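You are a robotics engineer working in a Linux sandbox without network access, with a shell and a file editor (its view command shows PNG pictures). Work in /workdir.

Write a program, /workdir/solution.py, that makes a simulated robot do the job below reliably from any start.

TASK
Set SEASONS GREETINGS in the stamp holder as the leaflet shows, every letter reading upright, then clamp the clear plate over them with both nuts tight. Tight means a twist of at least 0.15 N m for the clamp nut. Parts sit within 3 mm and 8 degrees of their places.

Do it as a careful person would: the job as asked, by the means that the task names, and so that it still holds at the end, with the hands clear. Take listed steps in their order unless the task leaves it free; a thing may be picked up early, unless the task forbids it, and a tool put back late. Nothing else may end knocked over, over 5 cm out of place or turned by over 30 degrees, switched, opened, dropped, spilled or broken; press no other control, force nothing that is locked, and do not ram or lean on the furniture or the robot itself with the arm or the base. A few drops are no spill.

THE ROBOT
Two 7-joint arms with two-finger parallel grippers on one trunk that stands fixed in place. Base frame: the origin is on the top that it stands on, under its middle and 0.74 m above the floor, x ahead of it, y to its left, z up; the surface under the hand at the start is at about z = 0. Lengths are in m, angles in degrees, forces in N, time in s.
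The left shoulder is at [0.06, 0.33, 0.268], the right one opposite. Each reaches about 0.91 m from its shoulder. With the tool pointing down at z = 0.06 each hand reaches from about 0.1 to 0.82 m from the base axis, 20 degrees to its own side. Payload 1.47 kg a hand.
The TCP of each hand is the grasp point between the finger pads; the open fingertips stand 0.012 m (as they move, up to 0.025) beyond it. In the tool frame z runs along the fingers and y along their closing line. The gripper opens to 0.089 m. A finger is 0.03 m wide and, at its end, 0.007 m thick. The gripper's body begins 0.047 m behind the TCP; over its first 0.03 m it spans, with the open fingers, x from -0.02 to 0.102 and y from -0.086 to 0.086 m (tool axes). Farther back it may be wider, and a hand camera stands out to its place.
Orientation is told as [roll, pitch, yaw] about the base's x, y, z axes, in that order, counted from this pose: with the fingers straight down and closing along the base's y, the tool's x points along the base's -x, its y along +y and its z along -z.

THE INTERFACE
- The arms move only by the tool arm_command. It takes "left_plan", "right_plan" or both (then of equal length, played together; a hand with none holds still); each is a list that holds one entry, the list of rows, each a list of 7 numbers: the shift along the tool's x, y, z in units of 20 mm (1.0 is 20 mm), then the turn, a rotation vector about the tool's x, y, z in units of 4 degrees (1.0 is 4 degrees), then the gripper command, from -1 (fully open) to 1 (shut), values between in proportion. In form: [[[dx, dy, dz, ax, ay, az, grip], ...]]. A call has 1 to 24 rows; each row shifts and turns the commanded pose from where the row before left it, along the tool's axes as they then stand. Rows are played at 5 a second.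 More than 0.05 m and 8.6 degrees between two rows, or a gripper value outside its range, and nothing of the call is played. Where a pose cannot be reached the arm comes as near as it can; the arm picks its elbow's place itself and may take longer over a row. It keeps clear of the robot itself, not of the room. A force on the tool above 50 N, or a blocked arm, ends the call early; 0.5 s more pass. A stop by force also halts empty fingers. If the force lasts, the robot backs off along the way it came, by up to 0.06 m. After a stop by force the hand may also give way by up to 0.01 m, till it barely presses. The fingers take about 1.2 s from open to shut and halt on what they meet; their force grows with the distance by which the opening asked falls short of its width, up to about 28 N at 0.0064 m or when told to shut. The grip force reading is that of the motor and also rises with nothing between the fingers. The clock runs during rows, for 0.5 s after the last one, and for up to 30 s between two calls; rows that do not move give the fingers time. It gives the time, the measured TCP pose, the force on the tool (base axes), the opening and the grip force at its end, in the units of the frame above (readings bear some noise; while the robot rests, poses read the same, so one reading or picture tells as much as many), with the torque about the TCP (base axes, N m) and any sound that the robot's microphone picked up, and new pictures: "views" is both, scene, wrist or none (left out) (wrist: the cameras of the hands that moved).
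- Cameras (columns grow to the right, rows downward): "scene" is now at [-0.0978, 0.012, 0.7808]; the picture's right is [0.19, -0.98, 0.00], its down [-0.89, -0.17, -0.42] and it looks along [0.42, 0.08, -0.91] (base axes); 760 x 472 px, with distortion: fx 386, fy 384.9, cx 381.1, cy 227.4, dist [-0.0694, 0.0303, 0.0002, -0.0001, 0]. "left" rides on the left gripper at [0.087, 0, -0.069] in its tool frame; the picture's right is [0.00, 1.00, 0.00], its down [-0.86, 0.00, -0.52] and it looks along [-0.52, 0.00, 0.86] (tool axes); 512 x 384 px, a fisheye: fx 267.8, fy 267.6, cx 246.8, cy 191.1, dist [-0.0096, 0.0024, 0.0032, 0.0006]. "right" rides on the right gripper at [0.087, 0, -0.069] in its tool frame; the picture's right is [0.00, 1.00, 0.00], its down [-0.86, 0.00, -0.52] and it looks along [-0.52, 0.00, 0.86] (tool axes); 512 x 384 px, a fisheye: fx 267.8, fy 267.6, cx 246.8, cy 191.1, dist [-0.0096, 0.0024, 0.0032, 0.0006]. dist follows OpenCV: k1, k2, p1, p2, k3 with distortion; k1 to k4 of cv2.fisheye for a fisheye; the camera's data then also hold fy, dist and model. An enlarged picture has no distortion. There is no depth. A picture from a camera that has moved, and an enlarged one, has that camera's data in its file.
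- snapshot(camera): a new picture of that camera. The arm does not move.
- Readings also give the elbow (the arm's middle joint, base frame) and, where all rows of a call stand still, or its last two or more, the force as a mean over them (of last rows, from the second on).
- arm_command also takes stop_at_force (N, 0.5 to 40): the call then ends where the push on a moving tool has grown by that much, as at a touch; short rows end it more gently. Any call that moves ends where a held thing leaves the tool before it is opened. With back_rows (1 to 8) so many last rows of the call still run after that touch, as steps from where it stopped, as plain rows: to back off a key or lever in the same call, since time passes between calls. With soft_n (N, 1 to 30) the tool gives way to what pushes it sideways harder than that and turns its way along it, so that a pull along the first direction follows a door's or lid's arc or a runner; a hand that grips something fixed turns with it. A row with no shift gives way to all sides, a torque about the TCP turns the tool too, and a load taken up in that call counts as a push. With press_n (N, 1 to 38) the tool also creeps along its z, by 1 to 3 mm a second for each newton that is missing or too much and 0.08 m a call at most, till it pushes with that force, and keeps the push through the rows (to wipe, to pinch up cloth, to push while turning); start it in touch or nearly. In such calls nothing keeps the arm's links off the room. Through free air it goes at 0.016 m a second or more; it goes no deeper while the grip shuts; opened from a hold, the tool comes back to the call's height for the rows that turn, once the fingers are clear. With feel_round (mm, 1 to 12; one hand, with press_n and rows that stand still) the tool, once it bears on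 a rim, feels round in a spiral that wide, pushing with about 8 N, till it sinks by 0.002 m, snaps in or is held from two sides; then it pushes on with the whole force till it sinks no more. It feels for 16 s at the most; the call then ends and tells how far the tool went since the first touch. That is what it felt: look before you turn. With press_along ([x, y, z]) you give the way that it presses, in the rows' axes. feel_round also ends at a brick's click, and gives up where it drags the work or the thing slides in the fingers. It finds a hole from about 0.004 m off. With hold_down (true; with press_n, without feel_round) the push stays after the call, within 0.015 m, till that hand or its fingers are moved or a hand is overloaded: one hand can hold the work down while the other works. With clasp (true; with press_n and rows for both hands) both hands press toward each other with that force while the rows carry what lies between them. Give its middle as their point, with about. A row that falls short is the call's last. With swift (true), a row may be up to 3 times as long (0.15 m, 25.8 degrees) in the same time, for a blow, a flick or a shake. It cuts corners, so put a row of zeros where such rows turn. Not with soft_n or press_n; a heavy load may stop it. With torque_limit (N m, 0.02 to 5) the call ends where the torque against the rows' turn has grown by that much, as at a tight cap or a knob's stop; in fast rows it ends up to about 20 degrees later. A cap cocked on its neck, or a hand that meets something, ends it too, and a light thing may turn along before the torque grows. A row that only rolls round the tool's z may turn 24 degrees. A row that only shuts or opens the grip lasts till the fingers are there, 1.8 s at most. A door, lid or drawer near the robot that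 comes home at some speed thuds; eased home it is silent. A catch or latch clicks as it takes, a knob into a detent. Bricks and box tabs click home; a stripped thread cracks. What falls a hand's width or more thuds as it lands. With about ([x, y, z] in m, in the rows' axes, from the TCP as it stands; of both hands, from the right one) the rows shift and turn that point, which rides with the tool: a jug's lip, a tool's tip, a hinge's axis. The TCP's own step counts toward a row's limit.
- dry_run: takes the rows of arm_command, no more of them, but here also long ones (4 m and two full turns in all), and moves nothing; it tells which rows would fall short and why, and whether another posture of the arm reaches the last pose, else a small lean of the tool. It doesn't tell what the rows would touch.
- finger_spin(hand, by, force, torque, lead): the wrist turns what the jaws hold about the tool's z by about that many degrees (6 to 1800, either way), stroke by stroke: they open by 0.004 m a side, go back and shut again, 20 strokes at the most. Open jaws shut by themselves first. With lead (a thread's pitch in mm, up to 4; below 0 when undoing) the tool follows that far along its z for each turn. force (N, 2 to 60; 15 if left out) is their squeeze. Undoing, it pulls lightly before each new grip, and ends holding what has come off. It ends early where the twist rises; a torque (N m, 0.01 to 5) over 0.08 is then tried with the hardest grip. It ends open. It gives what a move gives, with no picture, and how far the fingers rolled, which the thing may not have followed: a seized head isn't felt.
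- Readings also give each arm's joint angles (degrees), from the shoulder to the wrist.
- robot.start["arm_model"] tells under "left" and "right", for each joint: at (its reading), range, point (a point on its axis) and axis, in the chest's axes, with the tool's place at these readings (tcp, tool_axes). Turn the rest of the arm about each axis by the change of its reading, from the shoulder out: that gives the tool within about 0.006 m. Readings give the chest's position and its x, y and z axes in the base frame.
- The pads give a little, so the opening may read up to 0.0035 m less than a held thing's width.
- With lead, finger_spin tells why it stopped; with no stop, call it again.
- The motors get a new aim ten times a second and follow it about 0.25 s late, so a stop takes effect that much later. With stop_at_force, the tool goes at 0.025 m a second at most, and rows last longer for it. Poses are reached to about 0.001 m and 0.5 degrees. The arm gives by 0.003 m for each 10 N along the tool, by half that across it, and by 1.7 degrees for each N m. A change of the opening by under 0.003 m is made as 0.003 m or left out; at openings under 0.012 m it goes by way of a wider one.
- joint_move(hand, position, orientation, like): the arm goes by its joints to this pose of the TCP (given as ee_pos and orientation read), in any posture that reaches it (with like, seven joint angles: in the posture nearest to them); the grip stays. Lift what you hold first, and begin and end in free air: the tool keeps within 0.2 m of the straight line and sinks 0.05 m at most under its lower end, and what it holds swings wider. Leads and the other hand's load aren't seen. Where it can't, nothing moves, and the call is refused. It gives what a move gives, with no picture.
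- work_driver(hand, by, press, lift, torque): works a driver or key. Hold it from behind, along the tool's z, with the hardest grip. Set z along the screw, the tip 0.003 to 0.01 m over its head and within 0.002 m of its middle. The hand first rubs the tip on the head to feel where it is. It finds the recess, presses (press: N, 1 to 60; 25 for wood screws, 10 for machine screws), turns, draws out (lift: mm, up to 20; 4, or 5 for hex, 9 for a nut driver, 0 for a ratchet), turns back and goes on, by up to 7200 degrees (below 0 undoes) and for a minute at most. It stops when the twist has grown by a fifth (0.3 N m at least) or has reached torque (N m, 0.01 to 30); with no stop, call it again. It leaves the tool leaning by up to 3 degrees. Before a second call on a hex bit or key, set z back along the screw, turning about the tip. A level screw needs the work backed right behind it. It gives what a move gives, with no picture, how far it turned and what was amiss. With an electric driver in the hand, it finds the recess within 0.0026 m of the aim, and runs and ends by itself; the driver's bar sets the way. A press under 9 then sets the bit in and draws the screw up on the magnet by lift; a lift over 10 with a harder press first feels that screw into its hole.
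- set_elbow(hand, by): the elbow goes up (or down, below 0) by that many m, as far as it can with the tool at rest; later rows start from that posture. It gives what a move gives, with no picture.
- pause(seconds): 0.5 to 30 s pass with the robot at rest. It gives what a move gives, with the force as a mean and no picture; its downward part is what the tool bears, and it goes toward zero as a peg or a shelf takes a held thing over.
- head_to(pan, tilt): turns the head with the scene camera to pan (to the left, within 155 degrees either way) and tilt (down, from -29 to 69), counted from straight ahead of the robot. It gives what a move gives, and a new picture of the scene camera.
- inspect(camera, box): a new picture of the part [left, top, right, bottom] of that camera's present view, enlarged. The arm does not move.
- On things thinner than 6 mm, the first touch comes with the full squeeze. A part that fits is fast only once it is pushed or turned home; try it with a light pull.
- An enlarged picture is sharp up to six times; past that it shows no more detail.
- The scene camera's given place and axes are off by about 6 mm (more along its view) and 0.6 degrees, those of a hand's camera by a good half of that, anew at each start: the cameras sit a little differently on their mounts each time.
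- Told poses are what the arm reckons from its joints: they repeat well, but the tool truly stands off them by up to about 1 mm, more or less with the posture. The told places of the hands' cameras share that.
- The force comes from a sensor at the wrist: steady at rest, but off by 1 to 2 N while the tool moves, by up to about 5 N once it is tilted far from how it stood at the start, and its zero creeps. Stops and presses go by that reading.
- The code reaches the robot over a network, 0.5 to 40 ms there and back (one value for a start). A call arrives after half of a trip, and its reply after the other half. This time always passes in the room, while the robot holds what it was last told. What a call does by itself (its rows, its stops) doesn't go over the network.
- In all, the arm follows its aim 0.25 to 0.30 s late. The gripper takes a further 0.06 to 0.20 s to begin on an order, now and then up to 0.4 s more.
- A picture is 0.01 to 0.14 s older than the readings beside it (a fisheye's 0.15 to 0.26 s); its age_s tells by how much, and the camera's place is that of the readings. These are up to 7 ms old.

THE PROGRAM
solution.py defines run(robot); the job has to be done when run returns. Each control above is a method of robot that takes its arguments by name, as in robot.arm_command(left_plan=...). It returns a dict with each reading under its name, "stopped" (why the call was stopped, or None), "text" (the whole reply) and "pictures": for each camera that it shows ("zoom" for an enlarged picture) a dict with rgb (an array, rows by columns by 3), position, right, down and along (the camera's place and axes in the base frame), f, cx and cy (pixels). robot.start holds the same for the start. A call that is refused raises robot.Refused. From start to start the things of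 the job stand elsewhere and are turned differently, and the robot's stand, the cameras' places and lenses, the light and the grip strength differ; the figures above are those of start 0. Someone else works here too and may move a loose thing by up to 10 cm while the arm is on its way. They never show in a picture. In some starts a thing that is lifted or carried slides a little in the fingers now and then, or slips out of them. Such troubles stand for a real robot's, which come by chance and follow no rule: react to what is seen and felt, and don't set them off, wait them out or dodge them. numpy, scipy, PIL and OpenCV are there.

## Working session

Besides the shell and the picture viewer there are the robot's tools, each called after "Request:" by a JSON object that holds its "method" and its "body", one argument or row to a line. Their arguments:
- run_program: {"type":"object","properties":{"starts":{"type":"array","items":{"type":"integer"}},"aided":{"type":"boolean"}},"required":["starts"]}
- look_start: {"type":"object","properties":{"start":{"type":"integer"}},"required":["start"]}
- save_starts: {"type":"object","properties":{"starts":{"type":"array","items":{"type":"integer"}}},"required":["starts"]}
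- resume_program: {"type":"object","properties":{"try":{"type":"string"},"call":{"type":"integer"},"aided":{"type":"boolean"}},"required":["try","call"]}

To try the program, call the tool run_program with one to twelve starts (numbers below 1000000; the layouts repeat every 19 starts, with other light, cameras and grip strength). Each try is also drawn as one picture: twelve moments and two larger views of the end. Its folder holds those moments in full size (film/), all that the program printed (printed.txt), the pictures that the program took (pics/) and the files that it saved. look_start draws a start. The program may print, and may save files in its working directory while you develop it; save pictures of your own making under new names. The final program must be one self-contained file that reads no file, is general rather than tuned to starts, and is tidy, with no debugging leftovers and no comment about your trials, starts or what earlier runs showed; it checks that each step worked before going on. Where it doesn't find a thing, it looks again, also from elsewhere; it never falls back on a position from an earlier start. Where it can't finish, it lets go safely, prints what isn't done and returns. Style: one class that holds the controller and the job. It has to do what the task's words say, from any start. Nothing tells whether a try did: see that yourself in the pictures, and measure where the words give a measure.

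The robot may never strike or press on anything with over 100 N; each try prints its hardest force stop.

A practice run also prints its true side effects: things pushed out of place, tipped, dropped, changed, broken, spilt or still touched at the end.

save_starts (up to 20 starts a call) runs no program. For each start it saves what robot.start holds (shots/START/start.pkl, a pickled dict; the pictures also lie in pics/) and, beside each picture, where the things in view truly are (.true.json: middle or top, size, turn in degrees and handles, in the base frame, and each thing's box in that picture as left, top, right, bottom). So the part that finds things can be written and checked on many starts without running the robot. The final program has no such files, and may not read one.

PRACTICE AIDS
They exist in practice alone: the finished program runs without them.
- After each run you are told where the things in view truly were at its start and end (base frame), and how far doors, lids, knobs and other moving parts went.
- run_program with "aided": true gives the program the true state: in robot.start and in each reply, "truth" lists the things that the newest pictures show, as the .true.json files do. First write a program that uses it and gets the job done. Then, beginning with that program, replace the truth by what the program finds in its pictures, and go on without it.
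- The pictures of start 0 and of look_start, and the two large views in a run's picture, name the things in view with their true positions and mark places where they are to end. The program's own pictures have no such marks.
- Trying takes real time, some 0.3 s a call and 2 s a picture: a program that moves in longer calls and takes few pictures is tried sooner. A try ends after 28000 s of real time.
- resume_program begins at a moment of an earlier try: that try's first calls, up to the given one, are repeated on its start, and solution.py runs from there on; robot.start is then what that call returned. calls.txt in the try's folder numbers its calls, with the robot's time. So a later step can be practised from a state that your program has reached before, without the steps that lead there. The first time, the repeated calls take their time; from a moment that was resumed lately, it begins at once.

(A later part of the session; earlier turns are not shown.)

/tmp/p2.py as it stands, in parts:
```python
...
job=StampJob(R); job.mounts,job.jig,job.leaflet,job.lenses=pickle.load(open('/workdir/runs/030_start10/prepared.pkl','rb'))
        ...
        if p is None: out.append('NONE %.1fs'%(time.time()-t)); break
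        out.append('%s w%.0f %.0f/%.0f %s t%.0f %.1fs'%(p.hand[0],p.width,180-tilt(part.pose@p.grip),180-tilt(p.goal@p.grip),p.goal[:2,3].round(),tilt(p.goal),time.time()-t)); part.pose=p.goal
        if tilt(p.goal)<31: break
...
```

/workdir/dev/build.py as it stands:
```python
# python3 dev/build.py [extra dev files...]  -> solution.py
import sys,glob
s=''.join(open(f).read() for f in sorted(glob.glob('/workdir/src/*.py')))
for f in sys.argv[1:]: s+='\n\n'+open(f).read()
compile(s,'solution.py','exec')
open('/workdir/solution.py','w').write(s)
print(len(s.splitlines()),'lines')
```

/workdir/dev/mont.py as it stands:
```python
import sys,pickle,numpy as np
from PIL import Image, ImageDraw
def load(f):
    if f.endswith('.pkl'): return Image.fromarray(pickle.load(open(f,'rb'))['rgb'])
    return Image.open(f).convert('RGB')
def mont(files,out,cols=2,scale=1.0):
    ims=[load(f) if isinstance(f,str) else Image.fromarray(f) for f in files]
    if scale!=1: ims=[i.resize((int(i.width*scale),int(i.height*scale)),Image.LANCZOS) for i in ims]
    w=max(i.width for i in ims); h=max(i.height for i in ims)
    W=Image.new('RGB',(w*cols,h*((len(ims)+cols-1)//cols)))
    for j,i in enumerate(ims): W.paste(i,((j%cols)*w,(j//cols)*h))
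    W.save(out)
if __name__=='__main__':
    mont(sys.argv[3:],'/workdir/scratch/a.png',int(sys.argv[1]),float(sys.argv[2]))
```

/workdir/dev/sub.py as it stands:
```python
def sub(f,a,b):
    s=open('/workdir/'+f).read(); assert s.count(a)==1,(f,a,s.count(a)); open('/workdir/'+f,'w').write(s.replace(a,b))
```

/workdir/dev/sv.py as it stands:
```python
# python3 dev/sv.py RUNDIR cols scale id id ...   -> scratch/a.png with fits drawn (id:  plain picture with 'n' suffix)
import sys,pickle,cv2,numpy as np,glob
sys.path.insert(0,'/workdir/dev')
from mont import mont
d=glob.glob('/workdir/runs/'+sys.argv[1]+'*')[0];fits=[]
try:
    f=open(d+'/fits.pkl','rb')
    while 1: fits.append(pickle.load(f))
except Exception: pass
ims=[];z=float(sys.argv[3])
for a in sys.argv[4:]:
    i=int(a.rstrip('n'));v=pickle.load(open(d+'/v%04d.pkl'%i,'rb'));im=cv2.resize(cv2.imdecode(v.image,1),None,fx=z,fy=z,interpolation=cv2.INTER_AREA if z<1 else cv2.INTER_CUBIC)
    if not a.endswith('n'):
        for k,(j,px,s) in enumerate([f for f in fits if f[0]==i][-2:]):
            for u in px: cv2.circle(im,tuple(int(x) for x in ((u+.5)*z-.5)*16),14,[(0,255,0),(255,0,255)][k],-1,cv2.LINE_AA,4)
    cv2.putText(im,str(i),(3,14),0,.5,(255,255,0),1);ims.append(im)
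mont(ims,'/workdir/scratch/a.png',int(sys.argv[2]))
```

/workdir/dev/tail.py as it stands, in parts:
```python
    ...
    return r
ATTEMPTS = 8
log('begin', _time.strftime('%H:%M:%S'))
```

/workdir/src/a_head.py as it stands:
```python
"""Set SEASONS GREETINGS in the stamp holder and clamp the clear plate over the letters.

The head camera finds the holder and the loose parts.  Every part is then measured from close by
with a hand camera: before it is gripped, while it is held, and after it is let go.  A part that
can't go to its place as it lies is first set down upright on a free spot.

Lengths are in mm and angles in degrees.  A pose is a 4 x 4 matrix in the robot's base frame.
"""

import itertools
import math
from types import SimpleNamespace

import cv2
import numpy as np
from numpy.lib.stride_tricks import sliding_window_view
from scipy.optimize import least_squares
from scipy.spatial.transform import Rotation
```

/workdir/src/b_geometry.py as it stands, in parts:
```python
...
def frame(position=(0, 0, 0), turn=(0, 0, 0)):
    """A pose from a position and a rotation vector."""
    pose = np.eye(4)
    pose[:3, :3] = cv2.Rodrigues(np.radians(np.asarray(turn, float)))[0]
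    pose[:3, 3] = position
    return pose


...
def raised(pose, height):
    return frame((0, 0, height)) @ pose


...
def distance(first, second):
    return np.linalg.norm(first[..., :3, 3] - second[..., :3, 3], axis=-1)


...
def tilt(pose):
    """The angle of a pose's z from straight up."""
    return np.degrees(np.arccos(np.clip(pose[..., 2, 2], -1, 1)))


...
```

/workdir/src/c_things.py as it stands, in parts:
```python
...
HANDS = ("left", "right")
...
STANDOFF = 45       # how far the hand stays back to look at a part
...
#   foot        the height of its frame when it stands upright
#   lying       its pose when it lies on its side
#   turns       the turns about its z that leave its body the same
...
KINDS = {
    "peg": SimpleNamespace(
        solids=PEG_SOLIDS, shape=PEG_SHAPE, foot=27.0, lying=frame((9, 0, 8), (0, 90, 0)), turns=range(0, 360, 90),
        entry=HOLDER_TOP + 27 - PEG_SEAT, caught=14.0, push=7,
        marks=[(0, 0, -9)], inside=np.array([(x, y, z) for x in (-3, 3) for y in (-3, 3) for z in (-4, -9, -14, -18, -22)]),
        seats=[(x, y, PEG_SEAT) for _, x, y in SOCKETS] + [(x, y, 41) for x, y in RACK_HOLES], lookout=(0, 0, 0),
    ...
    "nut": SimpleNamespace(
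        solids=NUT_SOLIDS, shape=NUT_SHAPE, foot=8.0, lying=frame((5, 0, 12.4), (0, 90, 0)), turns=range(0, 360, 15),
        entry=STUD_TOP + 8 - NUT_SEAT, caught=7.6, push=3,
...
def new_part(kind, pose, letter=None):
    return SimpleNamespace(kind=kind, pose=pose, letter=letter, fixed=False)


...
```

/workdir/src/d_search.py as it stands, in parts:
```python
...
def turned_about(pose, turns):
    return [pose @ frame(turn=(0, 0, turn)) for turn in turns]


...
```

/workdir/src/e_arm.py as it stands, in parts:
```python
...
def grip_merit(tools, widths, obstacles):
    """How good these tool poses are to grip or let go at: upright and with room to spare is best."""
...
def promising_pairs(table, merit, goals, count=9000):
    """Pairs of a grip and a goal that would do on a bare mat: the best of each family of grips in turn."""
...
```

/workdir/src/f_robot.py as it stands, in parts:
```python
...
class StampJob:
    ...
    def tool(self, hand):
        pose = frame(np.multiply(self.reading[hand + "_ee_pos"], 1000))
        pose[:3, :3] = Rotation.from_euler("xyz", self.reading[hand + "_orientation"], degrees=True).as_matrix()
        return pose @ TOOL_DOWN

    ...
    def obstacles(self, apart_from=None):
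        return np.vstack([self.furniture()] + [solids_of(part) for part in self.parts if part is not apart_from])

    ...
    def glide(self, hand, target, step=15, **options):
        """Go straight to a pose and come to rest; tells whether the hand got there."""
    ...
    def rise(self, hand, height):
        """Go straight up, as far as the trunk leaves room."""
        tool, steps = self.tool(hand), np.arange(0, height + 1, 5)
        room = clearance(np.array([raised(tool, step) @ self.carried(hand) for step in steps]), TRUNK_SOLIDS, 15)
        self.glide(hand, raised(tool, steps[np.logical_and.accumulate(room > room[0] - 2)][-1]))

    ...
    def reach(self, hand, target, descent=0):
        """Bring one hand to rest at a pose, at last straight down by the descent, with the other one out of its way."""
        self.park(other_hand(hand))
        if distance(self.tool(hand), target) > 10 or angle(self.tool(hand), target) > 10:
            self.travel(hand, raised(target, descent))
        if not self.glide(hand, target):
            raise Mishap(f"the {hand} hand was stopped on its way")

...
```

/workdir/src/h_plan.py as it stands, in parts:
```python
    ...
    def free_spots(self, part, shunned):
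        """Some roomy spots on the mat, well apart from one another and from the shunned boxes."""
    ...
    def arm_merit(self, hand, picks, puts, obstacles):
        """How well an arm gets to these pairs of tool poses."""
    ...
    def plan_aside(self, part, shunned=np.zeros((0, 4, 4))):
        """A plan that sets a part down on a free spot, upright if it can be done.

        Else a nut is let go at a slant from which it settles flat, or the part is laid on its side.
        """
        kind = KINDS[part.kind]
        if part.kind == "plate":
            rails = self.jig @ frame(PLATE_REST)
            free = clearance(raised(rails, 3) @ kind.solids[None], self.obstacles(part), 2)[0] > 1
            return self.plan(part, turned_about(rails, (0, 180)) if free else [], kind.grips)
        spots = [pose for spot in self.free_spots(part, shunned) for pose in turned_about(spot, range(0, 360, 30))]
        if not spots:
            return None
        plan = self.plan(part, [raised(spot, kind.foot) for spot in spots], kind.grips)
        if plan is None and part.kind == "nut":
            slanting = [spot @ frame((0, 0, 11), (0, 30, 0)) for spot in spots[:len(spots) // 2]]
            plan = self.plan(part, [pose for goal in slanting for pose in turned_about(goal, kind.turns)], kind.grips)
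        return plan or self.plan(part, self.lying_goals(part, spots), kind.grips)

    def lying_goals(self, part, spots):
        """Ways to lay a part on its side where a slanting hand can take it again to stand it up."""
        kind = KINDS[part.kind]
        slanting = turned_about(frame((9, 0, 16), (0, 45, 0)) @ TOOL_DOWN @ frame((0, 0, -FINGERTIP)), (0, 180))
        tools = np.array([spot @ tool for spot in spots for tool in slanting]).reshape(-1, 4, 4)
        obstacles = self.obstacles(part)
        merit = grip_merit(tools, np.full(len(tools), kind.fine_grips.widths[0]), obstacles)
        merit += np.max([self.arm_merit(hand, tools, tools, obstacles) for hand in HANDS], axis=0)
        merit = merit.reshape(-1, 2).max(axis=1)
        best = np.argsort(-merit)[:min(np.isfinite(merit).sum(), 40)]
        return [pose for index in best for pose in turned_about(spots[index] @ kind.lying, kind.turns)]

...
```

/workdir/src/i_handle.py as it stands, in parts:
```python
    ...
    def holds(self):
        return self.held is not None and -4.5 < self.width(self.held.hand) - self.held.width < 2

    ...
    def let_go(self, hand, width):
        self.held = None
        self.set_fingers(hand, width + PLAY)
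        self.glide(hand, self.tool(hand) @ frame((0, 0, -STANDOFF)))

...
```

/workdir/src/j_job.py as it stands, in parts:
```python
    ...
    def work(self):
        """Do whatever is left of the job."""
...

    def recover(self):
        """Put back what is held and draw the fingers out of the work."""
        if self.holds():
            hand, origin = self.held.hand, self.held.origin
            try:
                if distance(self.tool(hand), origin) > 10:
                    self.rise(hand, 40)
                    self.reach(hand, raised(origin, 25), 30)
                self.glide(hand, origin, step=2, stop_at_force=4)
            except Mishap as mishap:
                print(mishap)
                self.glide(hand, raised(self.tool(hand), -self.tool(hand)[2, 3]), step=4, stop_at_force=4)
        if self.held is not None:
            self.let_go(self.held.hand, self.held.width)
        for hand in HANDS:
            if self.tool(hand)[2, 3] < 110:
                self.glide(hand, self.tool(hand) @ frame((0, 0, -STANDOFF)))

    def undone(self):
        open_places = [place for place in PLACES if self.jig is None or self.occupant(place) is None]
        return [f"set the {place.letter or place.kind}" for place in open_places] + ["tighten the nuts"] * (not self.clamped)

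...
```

```bash
cd /workdir && head -7 /tmp/p2.py > /tmp/p3.py; cat >> /tmp/p3.py <<'E'
T=KINDS['nut'].grips; print(len(T.poses))
for pose in (frame((300,-100,15),(180,0,0)),frame((216,364,12.3),(90,0,0))):
    part=new_part('nut',pose); job.parts=job.parts[:18]+[part]
    picks=pose@T.poses; ob=job.obstacles(part)
    m=T.holds+grip_merit(picks,T.widths,ob); ok=np.isfinite(m); print('pickable',ok.sum(),np.unique(np.c_[(180-tilt(picks[ok])).round(),T.widths[ok]],axis=0).tolist())
    for hand in HANDS:
        a=job.arm_merit(hand,picks[ok],picks[ok],ob); f=np.isfinite(a); print(hand,f.sum(),np.unique(np.c_[(180-tilt(picks[ok][f])).round(),T.widths[ok][f]],axis=0).tolist())
    spots=[p for s in job.free_spots(part,np.zeros((0,4,4))) for p in turned_about(s,range(0,360,30))]
    g=job.lying_goals(part,spots); print(len(g))
    grips,goals=promising_pairs(T,m,np.array(g)); print('pairs',len(grips))
    puts=goals@T.poses[grips]; print(np.isfinite(grip_merit(puts,T.widths[grips],ob)).sum())
E
python3 /tmp/p3.py
```

```text
  File "/tmp/p3.py", line 8
    T=KINDS['nut'].grips; print(len(T.poses))
    ^
IndentationError: expected an indented block after 'for' statement on line 7
```

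```bash
cd /workdir && sed -i '7a\    job.parts.append(new_part(p.kind,job.jig@p.pose,p.letter)); job.parts[-1].fixed=True' /tmp/p3.py && python3 /tmp/p3.py
```

```text
44928
pickable 1361 [[0.0, 24.5], [8.0, 24.5], [15.0, 24.5], [22.0, 24.5], [23.0, 24.5], [30.0, 24.5], [37.0, 24.5], [38.0, 24.5], [45.0, 24.5], [52.0, 24.5], [60.0, 24.5], [67.0, 24.5], [68.0, 24.5]]
left 1147 [[0.0, 24.5], [8.0, 24.5], [15.0, 24.5], [22.0, 24.5], [23.0, 24.5], [30.0, 24.5], [37.0, 24.5], [38.0, 24.5], [45.0, 24.5], [52.0, 24.5]]
right 299 [[15.0, 24.5], [22.0, 24.5], [23.0, 24.5], [30.0, 24.5], [37.0, 24.5], [38.0, 24.5], [45.0, 24.5], [52.0, 24.5], [60.0, 24.5]]
432
pairs 0
0
pickable 100 [[0.0, 13.0], [8.0, 13.0], [15.0, 13.0], [22.0, 13.0], [30.0, 13.0], [37.0, 13.0], [45.0, 13.0], [52.0, 13.0]]
left 0 []
right 0 []
528
pairs 8998
7711
```

```bash
cd /workdir && python3 - <<'E'
exec(open('dev/sub.py').read())
sub('src/c_things.py','''lying=frame((9, 0, 8), (0, 90, 0))''','''lying=[frame((9, 0, 8), (0, 90, 0))]''')
sub('src/c_things.py','''lying=frame((5, 0, 12.4), (0, 90, 0))''','''lying=[frame((5, 0, 12.4), (0, 90, 0)), frame((5, 0, 13.3), (0, 105, 0))]''')
sub('src/c_things.py','''its pose when it lies on its side''','''poses from which it comes to lie on its side''')
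sub('src/h_plan.py','''        return plan or self.plan(part, self.lying_goals(part, spots), kind.grips)

    def lying_goals(self, part, spots):
        """Ways to lay a part on its side where a slanting hand can take it again to stand it up."""
''','''        for lying in kind.lying:
            plan = plan or self.plan(part, self.lying_goals(part, spots, lying), kind.grips)
        return plan

    def lying_goals(self, part, spots, lying):
        """Ways to lay a part on its side where a slanting hand can take it again to stand it up."""
''')
sub('src/h_plan.py','spots[index] @ kind.lying','spots[index] @ lying')
E
python3 dev/build.py; sed -i 's/part.pose=p.goal$/part.pose=p.goal@frame(turn=(0,0,0)); part.pose=placed(squared(p.goal,20),p.goal[:3,3]-(0,0,.9)) if 100<tilt(p.goal)<110 and squared(p.goal,20) is not None else p.goal/' /tmp/p2.py; time python3 /tmp/p2.py | tail -9
```

```text
1662 lines
nut [215.8 364.3  12.1] t89 r w24 23/15 [271. 145.] t90 8.9s -> r w24 15/45 [276. -13.] t30 3.7s
nut [ 150. -100.    5.] t180 l w24 52/23 [ 291. -173.] t105 9.3s -> r w24 53/7 [285.  77.] t30 3.6s
nut [ 300. -100.   15.] t180 r w24 60/15 [ 288. -107.] t105 8.2s -> r w24 53/8 [476.  -2.] t30 2.9s
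nut [216.  364.   12.3] t90 l w24 47/15 [475. 148.] t30 5.1s
nut [216.  364.   12.3] t90 NONE 35.9s
nut [200. 330.   8.] t0 r w24 8/7 [475. 148.] t0 2.1s
nut [160. 330.   8.] t0 r w24 60/60 [256. -13.] t0 2.5s
peg [200. 330.   8.] t90 r w16 15/15 [267. 143.] t90 1.4s -> r w16 37/52 [266. -83.] t0 1.1s
peg [170. 330.  27.] t0 r w16 30/30 [475. 228.] t0 1.7s
real	1m41.141s
user	1m37.127s
sys	0m4.100s
```

```bash
cd /workdir && python3 - <<'E'
exec(open('dev/sub.py').read())
s=open('src/j_job.py').read()
a=s.index('    def recover'); b=s.index('    def undone')
s=s[:a]+'''    def put_back(self):
        """Lower the held part to where it was taken from or, with no way there, straight down."""
        hand, origin = self.held.hand, self.held.origin
        try:
            if distance(self.tool(hand), origin) > 10:
                self.rise(hand, 40)
                self.reach(hand, raised(origin, 25), 30)
        except Mishap:
            origin = raised(self.tool(hand), -self.tool(hand)[2, 3])
        self.glide(hand, origin, step=2, stop_at_force=4)

    def recover(self):
        """Put back what is held and draw the fingers out of the work."""
        with contextlib.suppress(Mishap):
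            if self.holds():
                self.put_back()
        with contextlib.suppress(Mishap):
            if self.held is not None:
                self.let_go(self.held.hand, self.held.width)
            for hand in HANDS:
                if self.tool(hand)[2, 3] < 110:
                    self.glide(hand, self.tool(hand) @ frame((0, 0, -STANDOFF)))

'''+s[b:]
s=s.replace('except Mishap as mishap:\n                print("Trouble:"','except (Mishap, ValueError) as mishap:\n                print("Trouble:"')
open('src/j_job.py','w').write(s)
sub('src/a_head.py','import itertools','import contextlib\nimport itertools')
E
sed -i 's/^ATTEMPTS = 8/ATTEMPTS = 10/' dev/tail.py; python3 dev/build.py dev/tail.py
```

```text
1774 lines
```

Request:
{"method": "run_program", "body": {
  "starts": [21,26,29,27,33,36,32,25]
}}

```text
start 21: the program ran to its end; ended at 585 s after 397 calls; force stops 0; side effects: none; picture: runs/031_start21/film.png
truly, at the start (base frame, m): peg letter s middle [0.453, 0.094, 0.028], turned -58.0 degrees; peg letter e middle [0.264, 0.252, 0.028], turned 59.0 degrees; peg letter a middle [0.302, -0.32, 0.028], turned 105.0 degrees; peg letter s middle [0.523, 0.088, 0.008], turned -67.0 degrees; peg letter o middle [0.258, -0.341, 0.028], turned -153.0 degrees; peg letter n middle [0.425, -0.348, 0.028], turned 89.0 degrees; peg letter s middle [0.5, -0.216, 0.028], turned -68.0 degrees; peg letter g middle [0.463, 0.265, 0.018], turned 107.0 degrees; peg letter r middle [0.483, 0.03, 0.028], turned -120.0 degrees; peg letter e middle [0.385, -0.359, 0.028], turned -18.0 degrees; peg letter e middle [0.376, 0.266, 0.028], turned 52.0 degrees; peg letter t middle [0.307, 0.207, 0.028], turned 77.0 degrees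; peg letter i middle [0.474, -0.034, 0.028], turned -125.0 degrees; peg letter n middle [0.508, 0.21, 0.028], turned 45.0 degrees; peg letter g middle [0.348, -0.354, 0.028], turned 140.0 degrees; peg letter s middle [0.465, -0.18, 0.028], turned 51.0 degrees
truly, at the end (base frame, m): peg letter s middle [0.411, -0.039, 0.031], turned -90.0 degrees; peg letter e middle [0.369, 0.001, 0.031], turned -90.0 degrees; peg letter a middle [0.411, -0.019, 0.031], turned -90.0 degrees; peg letter s middle [0.523, 0.088, 0.008], turned -73.0 degrees; peg letter o middle [0.41, -0.059, 0.031], turned -90.0 degrees; peg letter n middle [0.411, -0.079, 0.031], turned 90.0 degrees; peg letter s middle [0.411, -0.099, 0.031], turned -90.0 degrees; peg letter g middle [0.368, -0.099, 0.031], turned -90.0 degrees; peg letter r middle [0.369, 0.021, 0.031], turned -90.0 degrees; peg letter e middle [0.369, -0.019, 0.031], turned -90.0 degrees; peg letter e middle [0.411, 0.0, 0.031], turned -90.0 degrees; peg letter t middle [0.368, -0.039, 0.031], turned -89.0 degrees; peg letter i middle [0.368, -0.059, 0.031], turned -89.0 degrees; peg letter n middle [0.369, -0.079, 0.031], turned 90.0 degrees; peg letter g middle [0.368, 0.041, 0.031], turned -90.0 degrees; peg letter s middle [0.411, 0.021, 0.031], turned -90.0 degrees
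Trouble: the peg is not between the fingers
Trouble: no S can be taken
Trouble: no S can be taken
Trouble: no S can be taken
Trouble: no S can be taken
Trouble: no S can be taken
Trouble: no S can be taken
Trouble: no S can be taken
Trouble: no S can be taken
Trouble: no S can be taken
Not done: set the S, set the plate, set the nut, set the nut, tighten the nuts

start 26: the program ran to its end; ended at 951 s after 661 calls; force stops 0; side effects: none; picture: runs/031_start26/film.png
truly, at the start (base frame, m): peg letter s middle [0.401, 0.129, 0.028], turned -106.0 degrees; peg letter e middle [0.41, 0.306, 0.028], turned -81.0 degrees; peg letter a middle [0.252, -0.256, 0.028], turned -147.0 degrees; peg letter s middle [0.455, 0.221, 0.028], turned -92.0 degrees; peg letter o middle [0.438, -0.291, 0.028], turned 31.0 degrees; peg letter n middle [0.428, -0.223, 0.028], turned 100.0 degrees; peg letter s middle [0.441, 0.013, 0.028], turned 136.0 degrees; peg letter g middle [0.458, 0.309, 0.028], turned -153.0 degrees; peg letter r middle [0.35, 0.187, 0.032], turned -90.0 degrees; peg letter e middle [0.392, -0.294, 0.028], turned 132.0 degrees; peg letter e middle [0.252, 0.23, 0.028], turned 100.0 degrees; peg letter t middle [0.405, 0.235, 0.032], turned -180.0 degrees; peg letter i middle [0.257, -0.194, 0.028], turned 34.0 degrees; peg letter n middle [0.279, 0.329, 0.028], turned -119.0 degrees; peg letter g middle [0.223, -0.303, 0.028], turned -18.0 degrees; peg letter s middle [0.475, -0.022, 0.019], turned 90.0 degrees
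truly, at the end (base frame, m): peg letter s middle [0.361, -0.05, 0.031], turned -90.0 degrees; peg letter e middle [0.319, 0.049, 0.031], turned -90.0 degrees; peg letter a middle [0.361, 0.03, 0.031], turned -90.0 degrees; peg letter s middle [0.361, 0.069, 0.031], turned -90.0 degrees; peg letter o middle [0.36, -0.01, 0.031], turned 90.0 degrees; peg letter n middle [0.36, -0.03, 0.031], turned 90.0 degrees; peg letter s middle [0.36, 0.009, 0.031], turned -90.0 degrees; peg letter g middle [0.319, -0.051, 0.031], turned -90.0 degrees; peg letter r middle [0.319, 0.069, 0.031], turned -90.0 degrees; peg letter e middle [0.319, 0.03, 0.031], turned -90.0 degrees; peg letter e middle [0.361, 0.05, 0.031], turned -90.0 degrees; peg letter t middle [0.319, 0.009, 0.031], turned -90.0 degrees; peg letter i middle [0.319, -0.011, 0.031], turned 90.0 degrees; peg letter n middle [0.319, -0.03, 0.031], turned -89.0 degrees; peg letter g middle [0.319, 0.089, 0.031], turned -90.0 degrees; peg letter s middle [0.319, -0.07, 0.031], turned -90.0 degrees
Trouble: the fingers met something on their way to a peg
Trouble: the fingers met something on their way to a peg
Trouble: the fingers met something on their way to a peg
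Trouble: a plate is not where it was seen
Trouble: a plate is not where it was seen
Trouble: no nut can be taken
Trouble: no nut can be taken
Trouble: no nut can be taken
Trouble: no nut can be taken
Trouble: no nut can be taken
Not done: set the nut, tighten the nuts

start 29: the program ran to its end; ended at 1150 s after 571 calls; force stops 0; side effects: none; picture: runs/031_start29/film.png
truly, at the start (base frame, m): peg letter s middle [0.506, 0.25, 0.028], turned 75.0 degrees; peg letter e middle [0.299, 0.394, 0.028], turned -171.0 degrees; peg letter a middle [0.36, -0.197, 0.028], turned -38.0 degrees; peg letter s middle [0.455, 0.243, 0.028], turned 22.0 degrees; peg letter o middle [0.487, -0.17, 0.028], turned 51.0 degrees; peg letter n middle [0.416, -0.203, 0.028], turned -39.0 degrees; peg letter s middle [0.418, -0.041, 0.028], turned -17.0 degrees; peg letter g middle [0.371, 0.425, 0.028], turned -96.0 degrees; peg letter r middle [0.449, 0.201, 0.028], turned -78.0 degrees; peg letter e middle [0.283, -0.179, 0.028], turned -36.0 degrees; peg letter e middle [0.484, 0.408, 0.028], turned -15.0 degrees; peg letter t middle [0.455, 0.335, 0.032], turned -180.0 degrees; peg letter i middle [0.476, 0.053, 0.028], turned -41.0 degrees; peg letter n middle [0.301, 0.356, 0.028], turned -67.0 degrees; peg letter g middle [0.345, -0.115, 0.032], turned -90.0 degrees; peg letter s middle [0.503, 0.138, 0.028], turned -14.0 degrees
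truly, at the end (base frame, m): peg letter s middle [0.369, 0.03, 0.03], turned -90.0 degrees; peg letter e middle [0.369, 0.151, 0.03], turned -90.0 degrees; peg letter a middle [0.411, 0.13, 0.03], turned -90.0 degrees; peg letter s middle [0.411, 0.17, 0.03], turned -90.0 degrees; peg letter o middle [0.411, 0.09, 0.03], turned 90.0 degrees; peg letter n middle [0.411, 0.07, 0.03], turned -90.0 degrees; peg letter s middle [0.411, 0.05, 0.03], turned -90.0 degrees; peg letter g middle [0.369, 0.05, 0.031], turned -90.0 degrees; peg letter r middle [0.369, 0.17, 0.03], turned -90.0 degrees; peg letter e middle [0.369, 0.13, 0.03], turned -90.0 degrees; peg letter e middle [0.411, 0.15, 0.03], turned -90.0 degrees; peg letter t middle [0.369, 0.111, 0.03], turned -90.0 degrees; peg letter i middle [0.369, 0.09, 0.031], turned -90.0 degrees; peg letter n middle [0.369, 0.071, 0.031], turned -90.0 degrees; peg letter g middle [0.369, 0.191, 0.03], turned -90.0 degrees; peg letter s middle [0.411, 0.11, 0.03], turned -90.0 degrees
Trouble: no nut can be taken
Trouble: no nut can be taken
Trouble: no nut can be taken
The letters are set and the plate is clamped.

start 27: the program ran to its end; ended at 751 s after 561 calls; force stops 0; side effects: none; picture: runs/031_start27/film.png
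truly, at the start (base frame, m): peg letter s middle [0.499, 0.086, 0.028], turned -31.0 degrees; peg letter e middle [0.233, 0.345, 0.028], turned -88.0 degrees; peg letter a middle [0.402, -0.251, 0.028], turned -77.0 degrees; peg letter s middle [0.494, 0.174, 0.028], turned -115.0 degrees; peg letter o middle [0.264, -0.232, 0.028], turned -165.0 degrees; peg letter n middle [0.471, -0.25, 0.028], turned 44.0 degrees; peg letter s middle [0.318, 0.136, 0.028], turned -158.0 degrees; peg letter g middle [0.506, 0.298, 0.028], turned -127.0 degrees; peg letter r middle [0.32, 0.198, 0.028], turned 82.0 degrees; peg letter e middle [0.361, -0.244, 0.028], turned -36.0 degrees; peg letter e middle [0.352, 0.356, 0.028], turned 71.0 degrees; peg letter t middle [0.492, 0.367, 0.028], turned 176.0 degrees; peg letter i middle [0.527, 0.136, 0.016], turned 4.0 degrees; peg letter n middle [0.376, 0.433, 0.008], turned -159.0 degrees; peg letter g middle [0.502, -0.161, 0.028], turned -20.0 degrees; peg letter s middle [0.307, -0.125, 0.028], turned 157.0 degrees
truly, at the end (base frame, m): peg letter s middle [0.499, 0.087, 0.028], turned -31.0 degrees; peg letter e middle [0.233, 0.345, 0.028], turned -88.0 degrees; peg letter a middle [0.487, 0.134, 0.028], turned -90.0 degrees; peg letter s middle [0.494, 0.174, 0.028], turned -115.0 degrees; peg letter o middle [0.264, -0.232, 0.028], turned -165.0 degrees; peg letter n middle [0.471, -0.25, 0.028], turned 44.0 degrees; peg letter s middle [0.318, 0.136, 0.028], turned -158.0 degrees; peg letter g middle [0.506, 0.298, 0.028], turned -127.0 degrees; peg letter r middle [0.32, 0.198, 0.028], turned 82.0 degrees; peg letter e middle [0.361, -0.244, 0.028], turned -36.0 degrees; peg letter e middle [0.408, 0.102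, 0.041], turned -91.0 degrees; peg letter t middle [0.492, 0.367, 0.028], turned 176.0 degrees; peg letter i middle [0.527, 0.137, 0.014], turned 1.0 degrees; peg letter n middle [0.376, 0.433, 0.008], turned -159.0 degrees; peg letter g middle [0.502, -0.161, 0.028], turned -20.0 degrees; peg letter s middle [0.408, 0.122, 0.041], turned -91.0 degrees
Trouble: the right camera does not show the holder
Trouble: the right camera does not show the holder
Trouble: the right camera does not show the holder
Trouble: the right camera does not show the holder
Trouble: no E came into its place
Trouble: the peg does not go in
Trouble: the right hand was stopped on its way
Trouble: the holder can't be made out
Trouble: the holder can't be made out
Trouble: the holder can't be made out
Not done: set the A, set the S, set the O, set the N, set the S, set the G, set the R, set the E, set the E, set the T, set the I, set the N, set the G, set the S, set the plate, set the nut, set the nut, tighten the nuts

start 33: the program ran to its end; ended at 1419 s after 1003 calls; force stops 0; side effects: none; picture: runs/031_start33/film.png
truly, at the start (base frame, m): peg letter s middle [0.376, 0.067, 0.028], turned 6.0 degrees; peg letter e middle [0.151, 0.25, 0.028], turned 27.0 degrees; peg letter a middle [0.2, -0.27, 0.028], turned -67.0 degrees; peg letter s middle [0.219, 0.116, 0.028], turned 71.0 degrees; peg letter o middle [0.371, -0.342, 0.028], turned -98.0 degrees; peg letter n middle [0.355, -0.265, 0.032], turned -90.0 degrees; peg letter s middle [0.366, -0.112, 0.028], turned 91.0 degrees; peg letter g middle [0.463, 0.271, 0.008], turned -78.0 degrees; peg letter r middle [0.388, -0.037, 0.028], turned -24.0 degrees; peg letter e middle [0.329, -0.339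, 0.028], turned -92.0 degrees; peg letter e middle [0.448, 0.204, 0.008], turned -71.0 degrees; peg letter t middle [0.304, 0.274, 0.028], turned -161.0 degrees; peg letter i middle [0.245, -0.217, 0.032], turned -90.0 degrees; peg letter n middle [0.187, 0.274, 0.028], turned 155.0 degrees; peg letter g middle [0.254, -0.341, 0.028], turned 42.0 degrees; peg letter s middle [0.379, -0.165, 0.028], turned 39.0 degrees
truly, at the end (base frame, m): peg letter s middle [0.311, -0.041, 0.031], turned -90.0 degrees; peg letter e middle [0.151, 0.25, 0.028], turned 27.0 degrees; peg letter a middle [0.311, -0.021, 0.031], turned -90.0 degrees; peg letter s middle [0.219, 0.116, 0.028], turned 71.0 degrees; peg letter o middle [0.311, -0.06, 0.031], turned -91.0 degrees; peg letter n middle [0.311, -0.081, 0.031], turned -90.0 degrees; peg letter s middle [0.311, -0.1, 0.031], turned -90.0 degrees; peg letter g middle [0.375, 0.015, 0.028], turned 179.0 degrees; peg letter r middle [0.269, 0.02, 0.031], turned -90.0 degrees; peg letter e middle [0.311, 0.0, 0.031], turned -90.0 degrees; peg letter e middle [0.269, 0.0, 0.031], turned -90.0 degrees; peg letter t middle [0.304, 0.274, 0.028], turned -161.0 degrees; peg letter i middle [0.245, -0.217, 0.032], turned -90.0 degrees; peg letter n middle [0.205, 0.186, 0.028], turned 180.0 degrees; peg letter g middle [0.27, 0.039, 0.031], turned -90.0 degrees; peg letter s middle [0.311, 0.02, 0.031], turned -90.0 degrees
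Trouble: no E came into its place
Trouble: no E came into its place
Trouble: the peg is not between the fingers
Trouble: no E came into its place
Trouble: no E can be taken
Trouble: no E can be taken
Trouble: no E can be taken
Trouble: no E can be taken
Trouble: no E can be taken
Trouble: no E can be taken
Not done: set the E, set the T, set the I, set the N, set the G, set the S, set the plate, set the nut, set the nut, tighten the nuts

start 36: the program ran to its end; ended at 537 s after 324 calls; force stops 0; side effects: none; picture: runs/031_start36/film.png
truly, at the start (base frame, m): peg letter s middle [0.602, 0.241, 0.008], turned -170.0 degrees; peg letter e middle [0.281, 0.355, 0.028], turned 120.0 degrees; peg letter a middle [0.266, -0.235, 0.028], turned 20.0 degrees; peg letter s middle [0.497, 0.086, 0.028], turned 65.0 degrees; peg letter o middle [0.315, -0.252, 0.028], turned -109.0 degrees; peg letter n middle [0.495, -0.187, 0.028], turned 51.0 degrees; peg letter s middle [0.474, 0.154, 0.028], turned -51.0 degrees; peg letter g middle [0.414, 0.374, 0.028], turned -68.0 degrees; peg letter r middle [0.472, 0.208, 0.028], turned -127.0 degrees; peg letter e middle [0.414, -0.245, 0.028], turned 53.0 degrees; peg letter e middle [0.244, 0.358, 0.028], turned -35.0 degrees; peg letter t middle [0.344, 0.363, 0.028], turned -158.0 degrees; peg letter i middle [0.329, -0.071, 0.028], turned 17.0 degrees; peg letter n middle [0.301, 0.304, 0.028], turned -131.0 degrees; peg letter g middle [0.499, -0.237, 0.028], turned 145.0 degrees; peg letter s middle [0.459, 0.01, 0.028], turned -105.0 degrees
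truly, at the end (base frame, m): peg letter s middle [0.602, 0.241, 0.008], turned -170.0 degrees; peg letter e middle [0.281, 0.355, 0.028], turned 120.0 degrees; peg letter a middle [0.266, -0.235, 0.028], turned 20.0 degrees; peg letter s middle [0.497, 0.086, 0.028], turned 65.0 degrees; peg letter o middle [0.315, -0.252, 0.028], turned -109.0 degrees; peg letter n middle [0.495, -0.187, 0.028], turned 51.0 degrees; peg letter s middle [0.461, 0.142, 0.028], turned -45.0 degrees; peg letter g middle [0.414, 0.374, 0.028], turned -68.0 degrees; peg letter r middle [0.472, 0.208, 0.028], turned -127.0 degrees; peg letter e middle [0.414, -0.245, 0.028], turned 53.0 degrees; peg letter e middle [0.244, 0.358, 0.028], turned -35.0 degrees; peg letter t middle [0.344, 0.363, 0.028], turned -158.0 degrees; peg letter i middle [0.329, -0.071, 0.028], turned 17.0 degrees; peg letter n middle [0.301, 0.304, 0.028], turned -131.0 degrees; peg letter g middle [0.499, -0.237, 0.028], turned 145.0 degrees; peg letter s middle [0.459, 0.01, 0.028], turned -105.0 degrees
Trouble: the peg does not go in
Trouble: the peg does not go in
Trouble: the peg does not go in
Trouble: the peg does not go in
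Trouble: the peg does not go in
Trouble: the peg does not go in
Trouble: the peg does not go in
Trouble: the peg does not go in
Trouble: the peg is not between the fingers
Trouble: the peg does not go in
Not done: set the S, set the E, set the A, set the S, set the O, set the N, set the S, set the G, set the R, set the E, set the E, set the T, set the I, set the N, set the G, set the S, set the plate, set the nut, set the nut, tighten the nuts

start 32: the program ran to its end; ended at 1056 s after 478 calls; force stops 0; side effects: none; picture: runs/031_start32/film.png
truly, at the start (base frame, m): peg letter s middle [0.451, -0.053, 0.028], turned 136.0 degrees; peg letter e middle [0.245, 0.361, 0.028], turned 67.0 degrees; peg letter a middle [0.49, -0.229, 0.028], turned 175.0 degrees; peg letter s middle [0.38, -0.094, 0.028], turned 111.0 degrees; peg letter o middle [0.26, -0.22, 0.028], turned 168.0 degrees; peg letter n middle [0.519, -0.198, 0.018], turned 8.0 degrees; peg letter s middle [0.484, -0.124, 0.028], turned -134.0 degrees; peg letter g middle [0.3, 0.216, 0.028], turned 146.0 degrees; peg letter r middle [0.484, 0.104, 0.028], turned -146.0 degrees; peg letter e middle [0.421, -0.239, 0.028], turned -108.0 degrees; peg letter e middle [0.358, 0.363, 0.028], turned 77.0 degrees; peg letter t middle [0.452, 0.371, 0.028], turned 159.0 degrees; peg letter i middle [0.452, -0.087, 0.028], turned 176.0 degrees; peg letter n middle [0.518, 0.347, 0.018], turned -25.0 degrees; peg letter g middle [0.322, -0.241, 0.028], turned 0.0 degrees; peg letter s middle [0.505, 0.025, 0.028], turned 52.0 degrees
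truly, at the end (base frame, m): peg letter s middle [0.411, 0.0, 0.03], turned -90.0 degrees; peg letter e middle [0.369, 0.1, 0.031], turned -90.0 degrees; peg letter a middle [0.411, 0.079, 0.03], turned -90.0 degrees; peg letter s middle [0.411, 0.119, 0.03], turned -90.0 degrees; peg letter o middle [0.411, 0.04, 0.03], turned -90.0 degrees; peg letter n middle [0.41, 0.02, 0.03], turned 90.0 degrees; peg letter s middle [0.368, -0.02, 0.031], turned -90.0 degrees; peg letter g middle [0.369, 0.139, 0.031], turned -90.0 degrees; peg letter r middle [0.369, 0.119, 0.031], turned -90.0 degrees; peg letter e middle [0.369, 0.08, 0.031], turned -91.0 degrees; peg letter e middle [0.411, 0.1, 0.03], turned -90.0 degrees; peg letter t middle [0.369, 0.06, 0.031], turned -90.0 degrees; peg letter i middle [0.369, 0.04, 0.031], turned 90.0 degrees; peg letter n middle [0.369, 0.02, 0.031], turned -91.0 degrees; peg letter g middle [0.369, 0.0, 0.031], turned -90.0 degrees; peg letter s middle [0.411, 0.059, 0.03], turned -90.0 degrees
Trouble: the right hand was stopped on its way
The letters are set and the plate is clamped.

start 25: the program ran to its end; ended at 407 s after 301 calls; force stops 0; side effects: none; picture: runs/031_start25/film.png
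truly, at the start (base frame, m): peg letter s middle [0.485, 0.152, 0.028], turned 163.0 degrees; peg letter e middle [0.4, 0.235, 0.032], turned 0.0 degrees; peg letter a middle [0.434, -0.309, 0.028], turned -72.0 degrees; peg letter s middle [0.324, -0.016, 0.028], turned -145.0 degrees; peg letter o middle [0.314, -0.232, 0.028], turned -27.0 degrees; peg letter n middle [0.274, -0.27, 0.028], turned 84.0 degrees; peg letter s middle [0.312, -0.099, 0.028], turned 162.0 degrees; peg letter g middle [0.27, 0.329, 0.028], turned 24.0 degrees; peg letter r middle [0.501, 0.105, 0.028], turned 147.0 degrees; peg letter e middle [0.279, -0.302, 0.028], turned -20.0 degrees; peg letter e middle [0.382, 0.314, 0.028], turned 92.0 degrees; peg letter t middle [0.57, 0.293, 0.018], turned -19.0 degrees; peg letter i middle [0.483, 0.017, 0.028], turned 68.0 degrees; peg letter n middle [0.234, 0.31, 0.028], turned 47.0 degrees; peg letter g middle [0.5, -0.247, 0.028], turned 98.0 degrees; peg letter s middle [0.322, 0.034, 0.028], turned 48.0 degrees
truly, at the end (base frame, m): peg letter s middle [0.485, 0.152, 0.028], turned 163.0 degrees; peg letter e middle [0.4, 0.235, 0.032], turned 0.0 degrees; peg letter a middle [0.434, -0.309, 0.028], turned -72.0 degrees; peg letter s middle [0.324, -0.016, 0.028], turned -145.0 degrees; peg letter o middle [0.314, -0.232, 0.028], turned -27.0 degrees; peg letter n middle [0.274, -0.27, 0.028], turned 84.0 degrees; peg letter s middle [0.312, -0.099, 0.028], turned 162.0 degrees; peg letter g middle [0.27, 0.329, 0.028], turned 24.0 degrees; peg letter r middle [0.501, 0.105, 0.028], turned 147.0 degrees; peg letter e middle [0.279, -0.302, 0.028], turned -20.0 degrees; peg letter e middle [0.382, 0.314, 0.028], turned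 92.0 degrees; peg letter t middle [0.57, 0.293, 0.018], turned -19.0 degrees; peg letter i middle [0.483, 0.017, 0.028], turned 68.0 degrees; peg letter n middle [0.234, 0.31, 0.028], turned 47.0 degrees; peg letter g middle [0.5, -0.247, 0.028], turned 98.0 degrees; peg letter s middle [0.322, 0.034, 0.028], turned 48.0 degrees
Trouble: the right camera does not show the holder
Trouble: the right camera does not show the holder
Trouble: the right camera does not show the holder
Trouble: the right camera does not show the holder
Trouble: the right camera does not show the holder
Trouble: the right camera does not show the holder
Trouble: the right camera does not show the holder
Trouble: the right camera does not show the holder
Trouble: the right camera does not show the holder
Trouble: the right camera does not show the holder
Not done: set the S, set the E, set the A, set the S, set the O, set the N, set the S, set the G, set the R, set the E, set the E, set the T, set the I, set the N, set the G, set the S, set the plate, set the nut, set the nut, tighten the nuts
```

```bash
cd /workdir; for s in 25 27 36; do echo == $s; grep -E "calib|prepared" runs/031_start$s/log.txt | cut -c1-170 | head -8; done; grep -E "locate|fit" runs/031_start25/log.txt | head -18 | cut -c1-120; python3 dev/sv.py 031_start25 4 0.9 $(ls runs/031_start25/v*.pkl | head -9 | tail -4 | sed 's/.*v0*//;s/.pkl//' | tr '\n' ' ')
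```

```text
== 25
  25.4    36 c17 calib left [-0.27 -0.06 -0.38] [ 0.1 -0.1 -0. ] jig [385.69  10.43  -0.  ] [-0.  -0.   0.1]
  47.2    61 c31 MISHAP in calibrate_hand the right camera does not show the holder
  66.3    84 c47 calib left [-0.2  -0.07 -0.5 ] [ 0.1 -0.1  0. ] jig [385.71  10.53  -0.  ] [-0.  -0.   0.1]
  88.9   106 c61 MISHAP in calibrate_hand the right camera does not show the holder
 110.0   130 c77 calib left [-0.32  0.49 -0.37] [ 0.2 -0.1 -0.1] jig [386.95  10.93  -0.  ] [0.  0.  0.1]
 131.3   151 c91 MISHAP in calibrate_hand the right camera does not show the holder
 149.4   172 c107 calib left [-0.19 -0.07 -0.48] [ 0.1 -0.1 -0. ] jig [385.79  10.5   -0.  ] [-0.   0.   0.1]
 168.9   190 c121 MISHAP in calibrate_hand the right camera does not show the holder
== 27
  24.1    30 c17 calib left [-0.62  0.64 -4.8 ] [-0.1 -0.2  0.1] jig [392.57  59.63  -0.  ] [ 0.1 -0.  -0. ]
  45.4    58 c31 MISHAP in calibrate_hand the right camera does not show the holder
  65.7    88 c47 calib left [-0.59  0.68 -4.72] [-0.1 -0.2  0.1] jig [392.87  59.09  -0.  ] [-0.  0. -0.]
  85.9   111 c61 MISHAP in calibrate_hand the right camera does not show the holder
 103.9   133 c77 calib left [-0.61  0.5  -4.69] [-0.1 -0.2  0.1] jig [392.93  59.13  -0.  ] [-0. -0.  0.]
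 122.7   153 c91 MISHAP in calibrate_hand the right camera does not show the holder
 141.7   179 c107 calib left [-0.64  0.56 -4.69] [-0.1 -0.2  0.1] jig [392.56  59.36  -0.  ] [-0. -0. -0.]
 162.2   199 c121 MISHAP in calibrate_hand the right camera does not show the holder
== 36
  23.5    34 c17 calib left [-0.59  0.16 -0.87] [-0.  -0.2 -0.2] jig [395.9   61.34  -0.  ] [0.  0.  0.1]
  43.8    58 c31 calib right [-0.11  0.59  4.23] [-0.2 -0.  -0.1] jig [394.53  61.06   0.  ] [-0.  -0.  -0.3]
  46.1    63 c34 prepared [-0.26 -5.11  7.04] [-1.   0.1 -0.1] leaflet [150.56 -57.62   0.99] [-0.   0.1 -0.6]
  13.7    21 c8     locate v8 sup 0.67 [390.01  11.06  -0.01] [-0.2  0.6  0.5]
  13.7    21 c8     fit v8 sup 0.83 [389.8   11.39  -1.09] [0.4 0.2 0.2]
  17.6    25 c11     locate v11 sup 0.93 [389.36  11.62  -0.22] [0.6 0.2 0.1]
  17.6    25 c11     fit v11 sup 0.93 [389.36  11.63  -0.22] [0.6 0.2 0.1]
  23.1    32 c14     locate v14 sup 0.71 [391.34  10.73   0.28] [ 0.2  0.4 -0.2]
  23.1    32 c14     fit v14 sup 0.86 [391.21  10.41  -0.81] [-0.3  0.   0.1]
  25.4    36 c17     locate v17 sup 0.91 [391.2   10.21  -0.22] [-0.5 -0.1  0.1]
  25.4    36 c17     fit v17 sup 0.90 [391.05  10.65   0.46] [-0.2 -0.1  0.2]
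  35.6    47 c22     locate v22 sup 0.54 [390.43   8.98   3.14] [ 0.9 -0.   0.8]
  35.6    47 c22     fit v22 sup 0.76 [389.09   8.44   5.47] [0.7 0.1 0. ]
  37.8    50 c25     locate v25 sup 0.56 [390.14  11.6    2.99] [1.2 0.6 1.1]
  37.8    50 c25     fit v25 sup 0.70 [389.55  10.48   4.39] [1.  0.1 0.4]
  43.4    56 c28     locate v28 sup 0.41 [394.41  -8.44   9.72] [ 0.2  0.2 -2.3]
  43.4    56 c28     fit v28 sup 0.39 [394.51  11.82   9.11] [ 1.1  0.1 -2. ]
  47.2    60 c31     locate v31 sup 0.49 [392.96  -8.2    8.22] [-0.5 -0.2 -4. ]
  47.2    61 c31     fit v31 sup 0.48 [393.79  12.49   8.07] [-0.1  0.9 -3.6]
  54.7    70 c38     locate v38 sup 0.66 [390.26  11.13   0.61] [-0.4  0.7  0.7]
  54.7    70 c38     fit v38 sup 0.84 [389.98  11.7   -1.17] [0.4 0.2 0.2]
```

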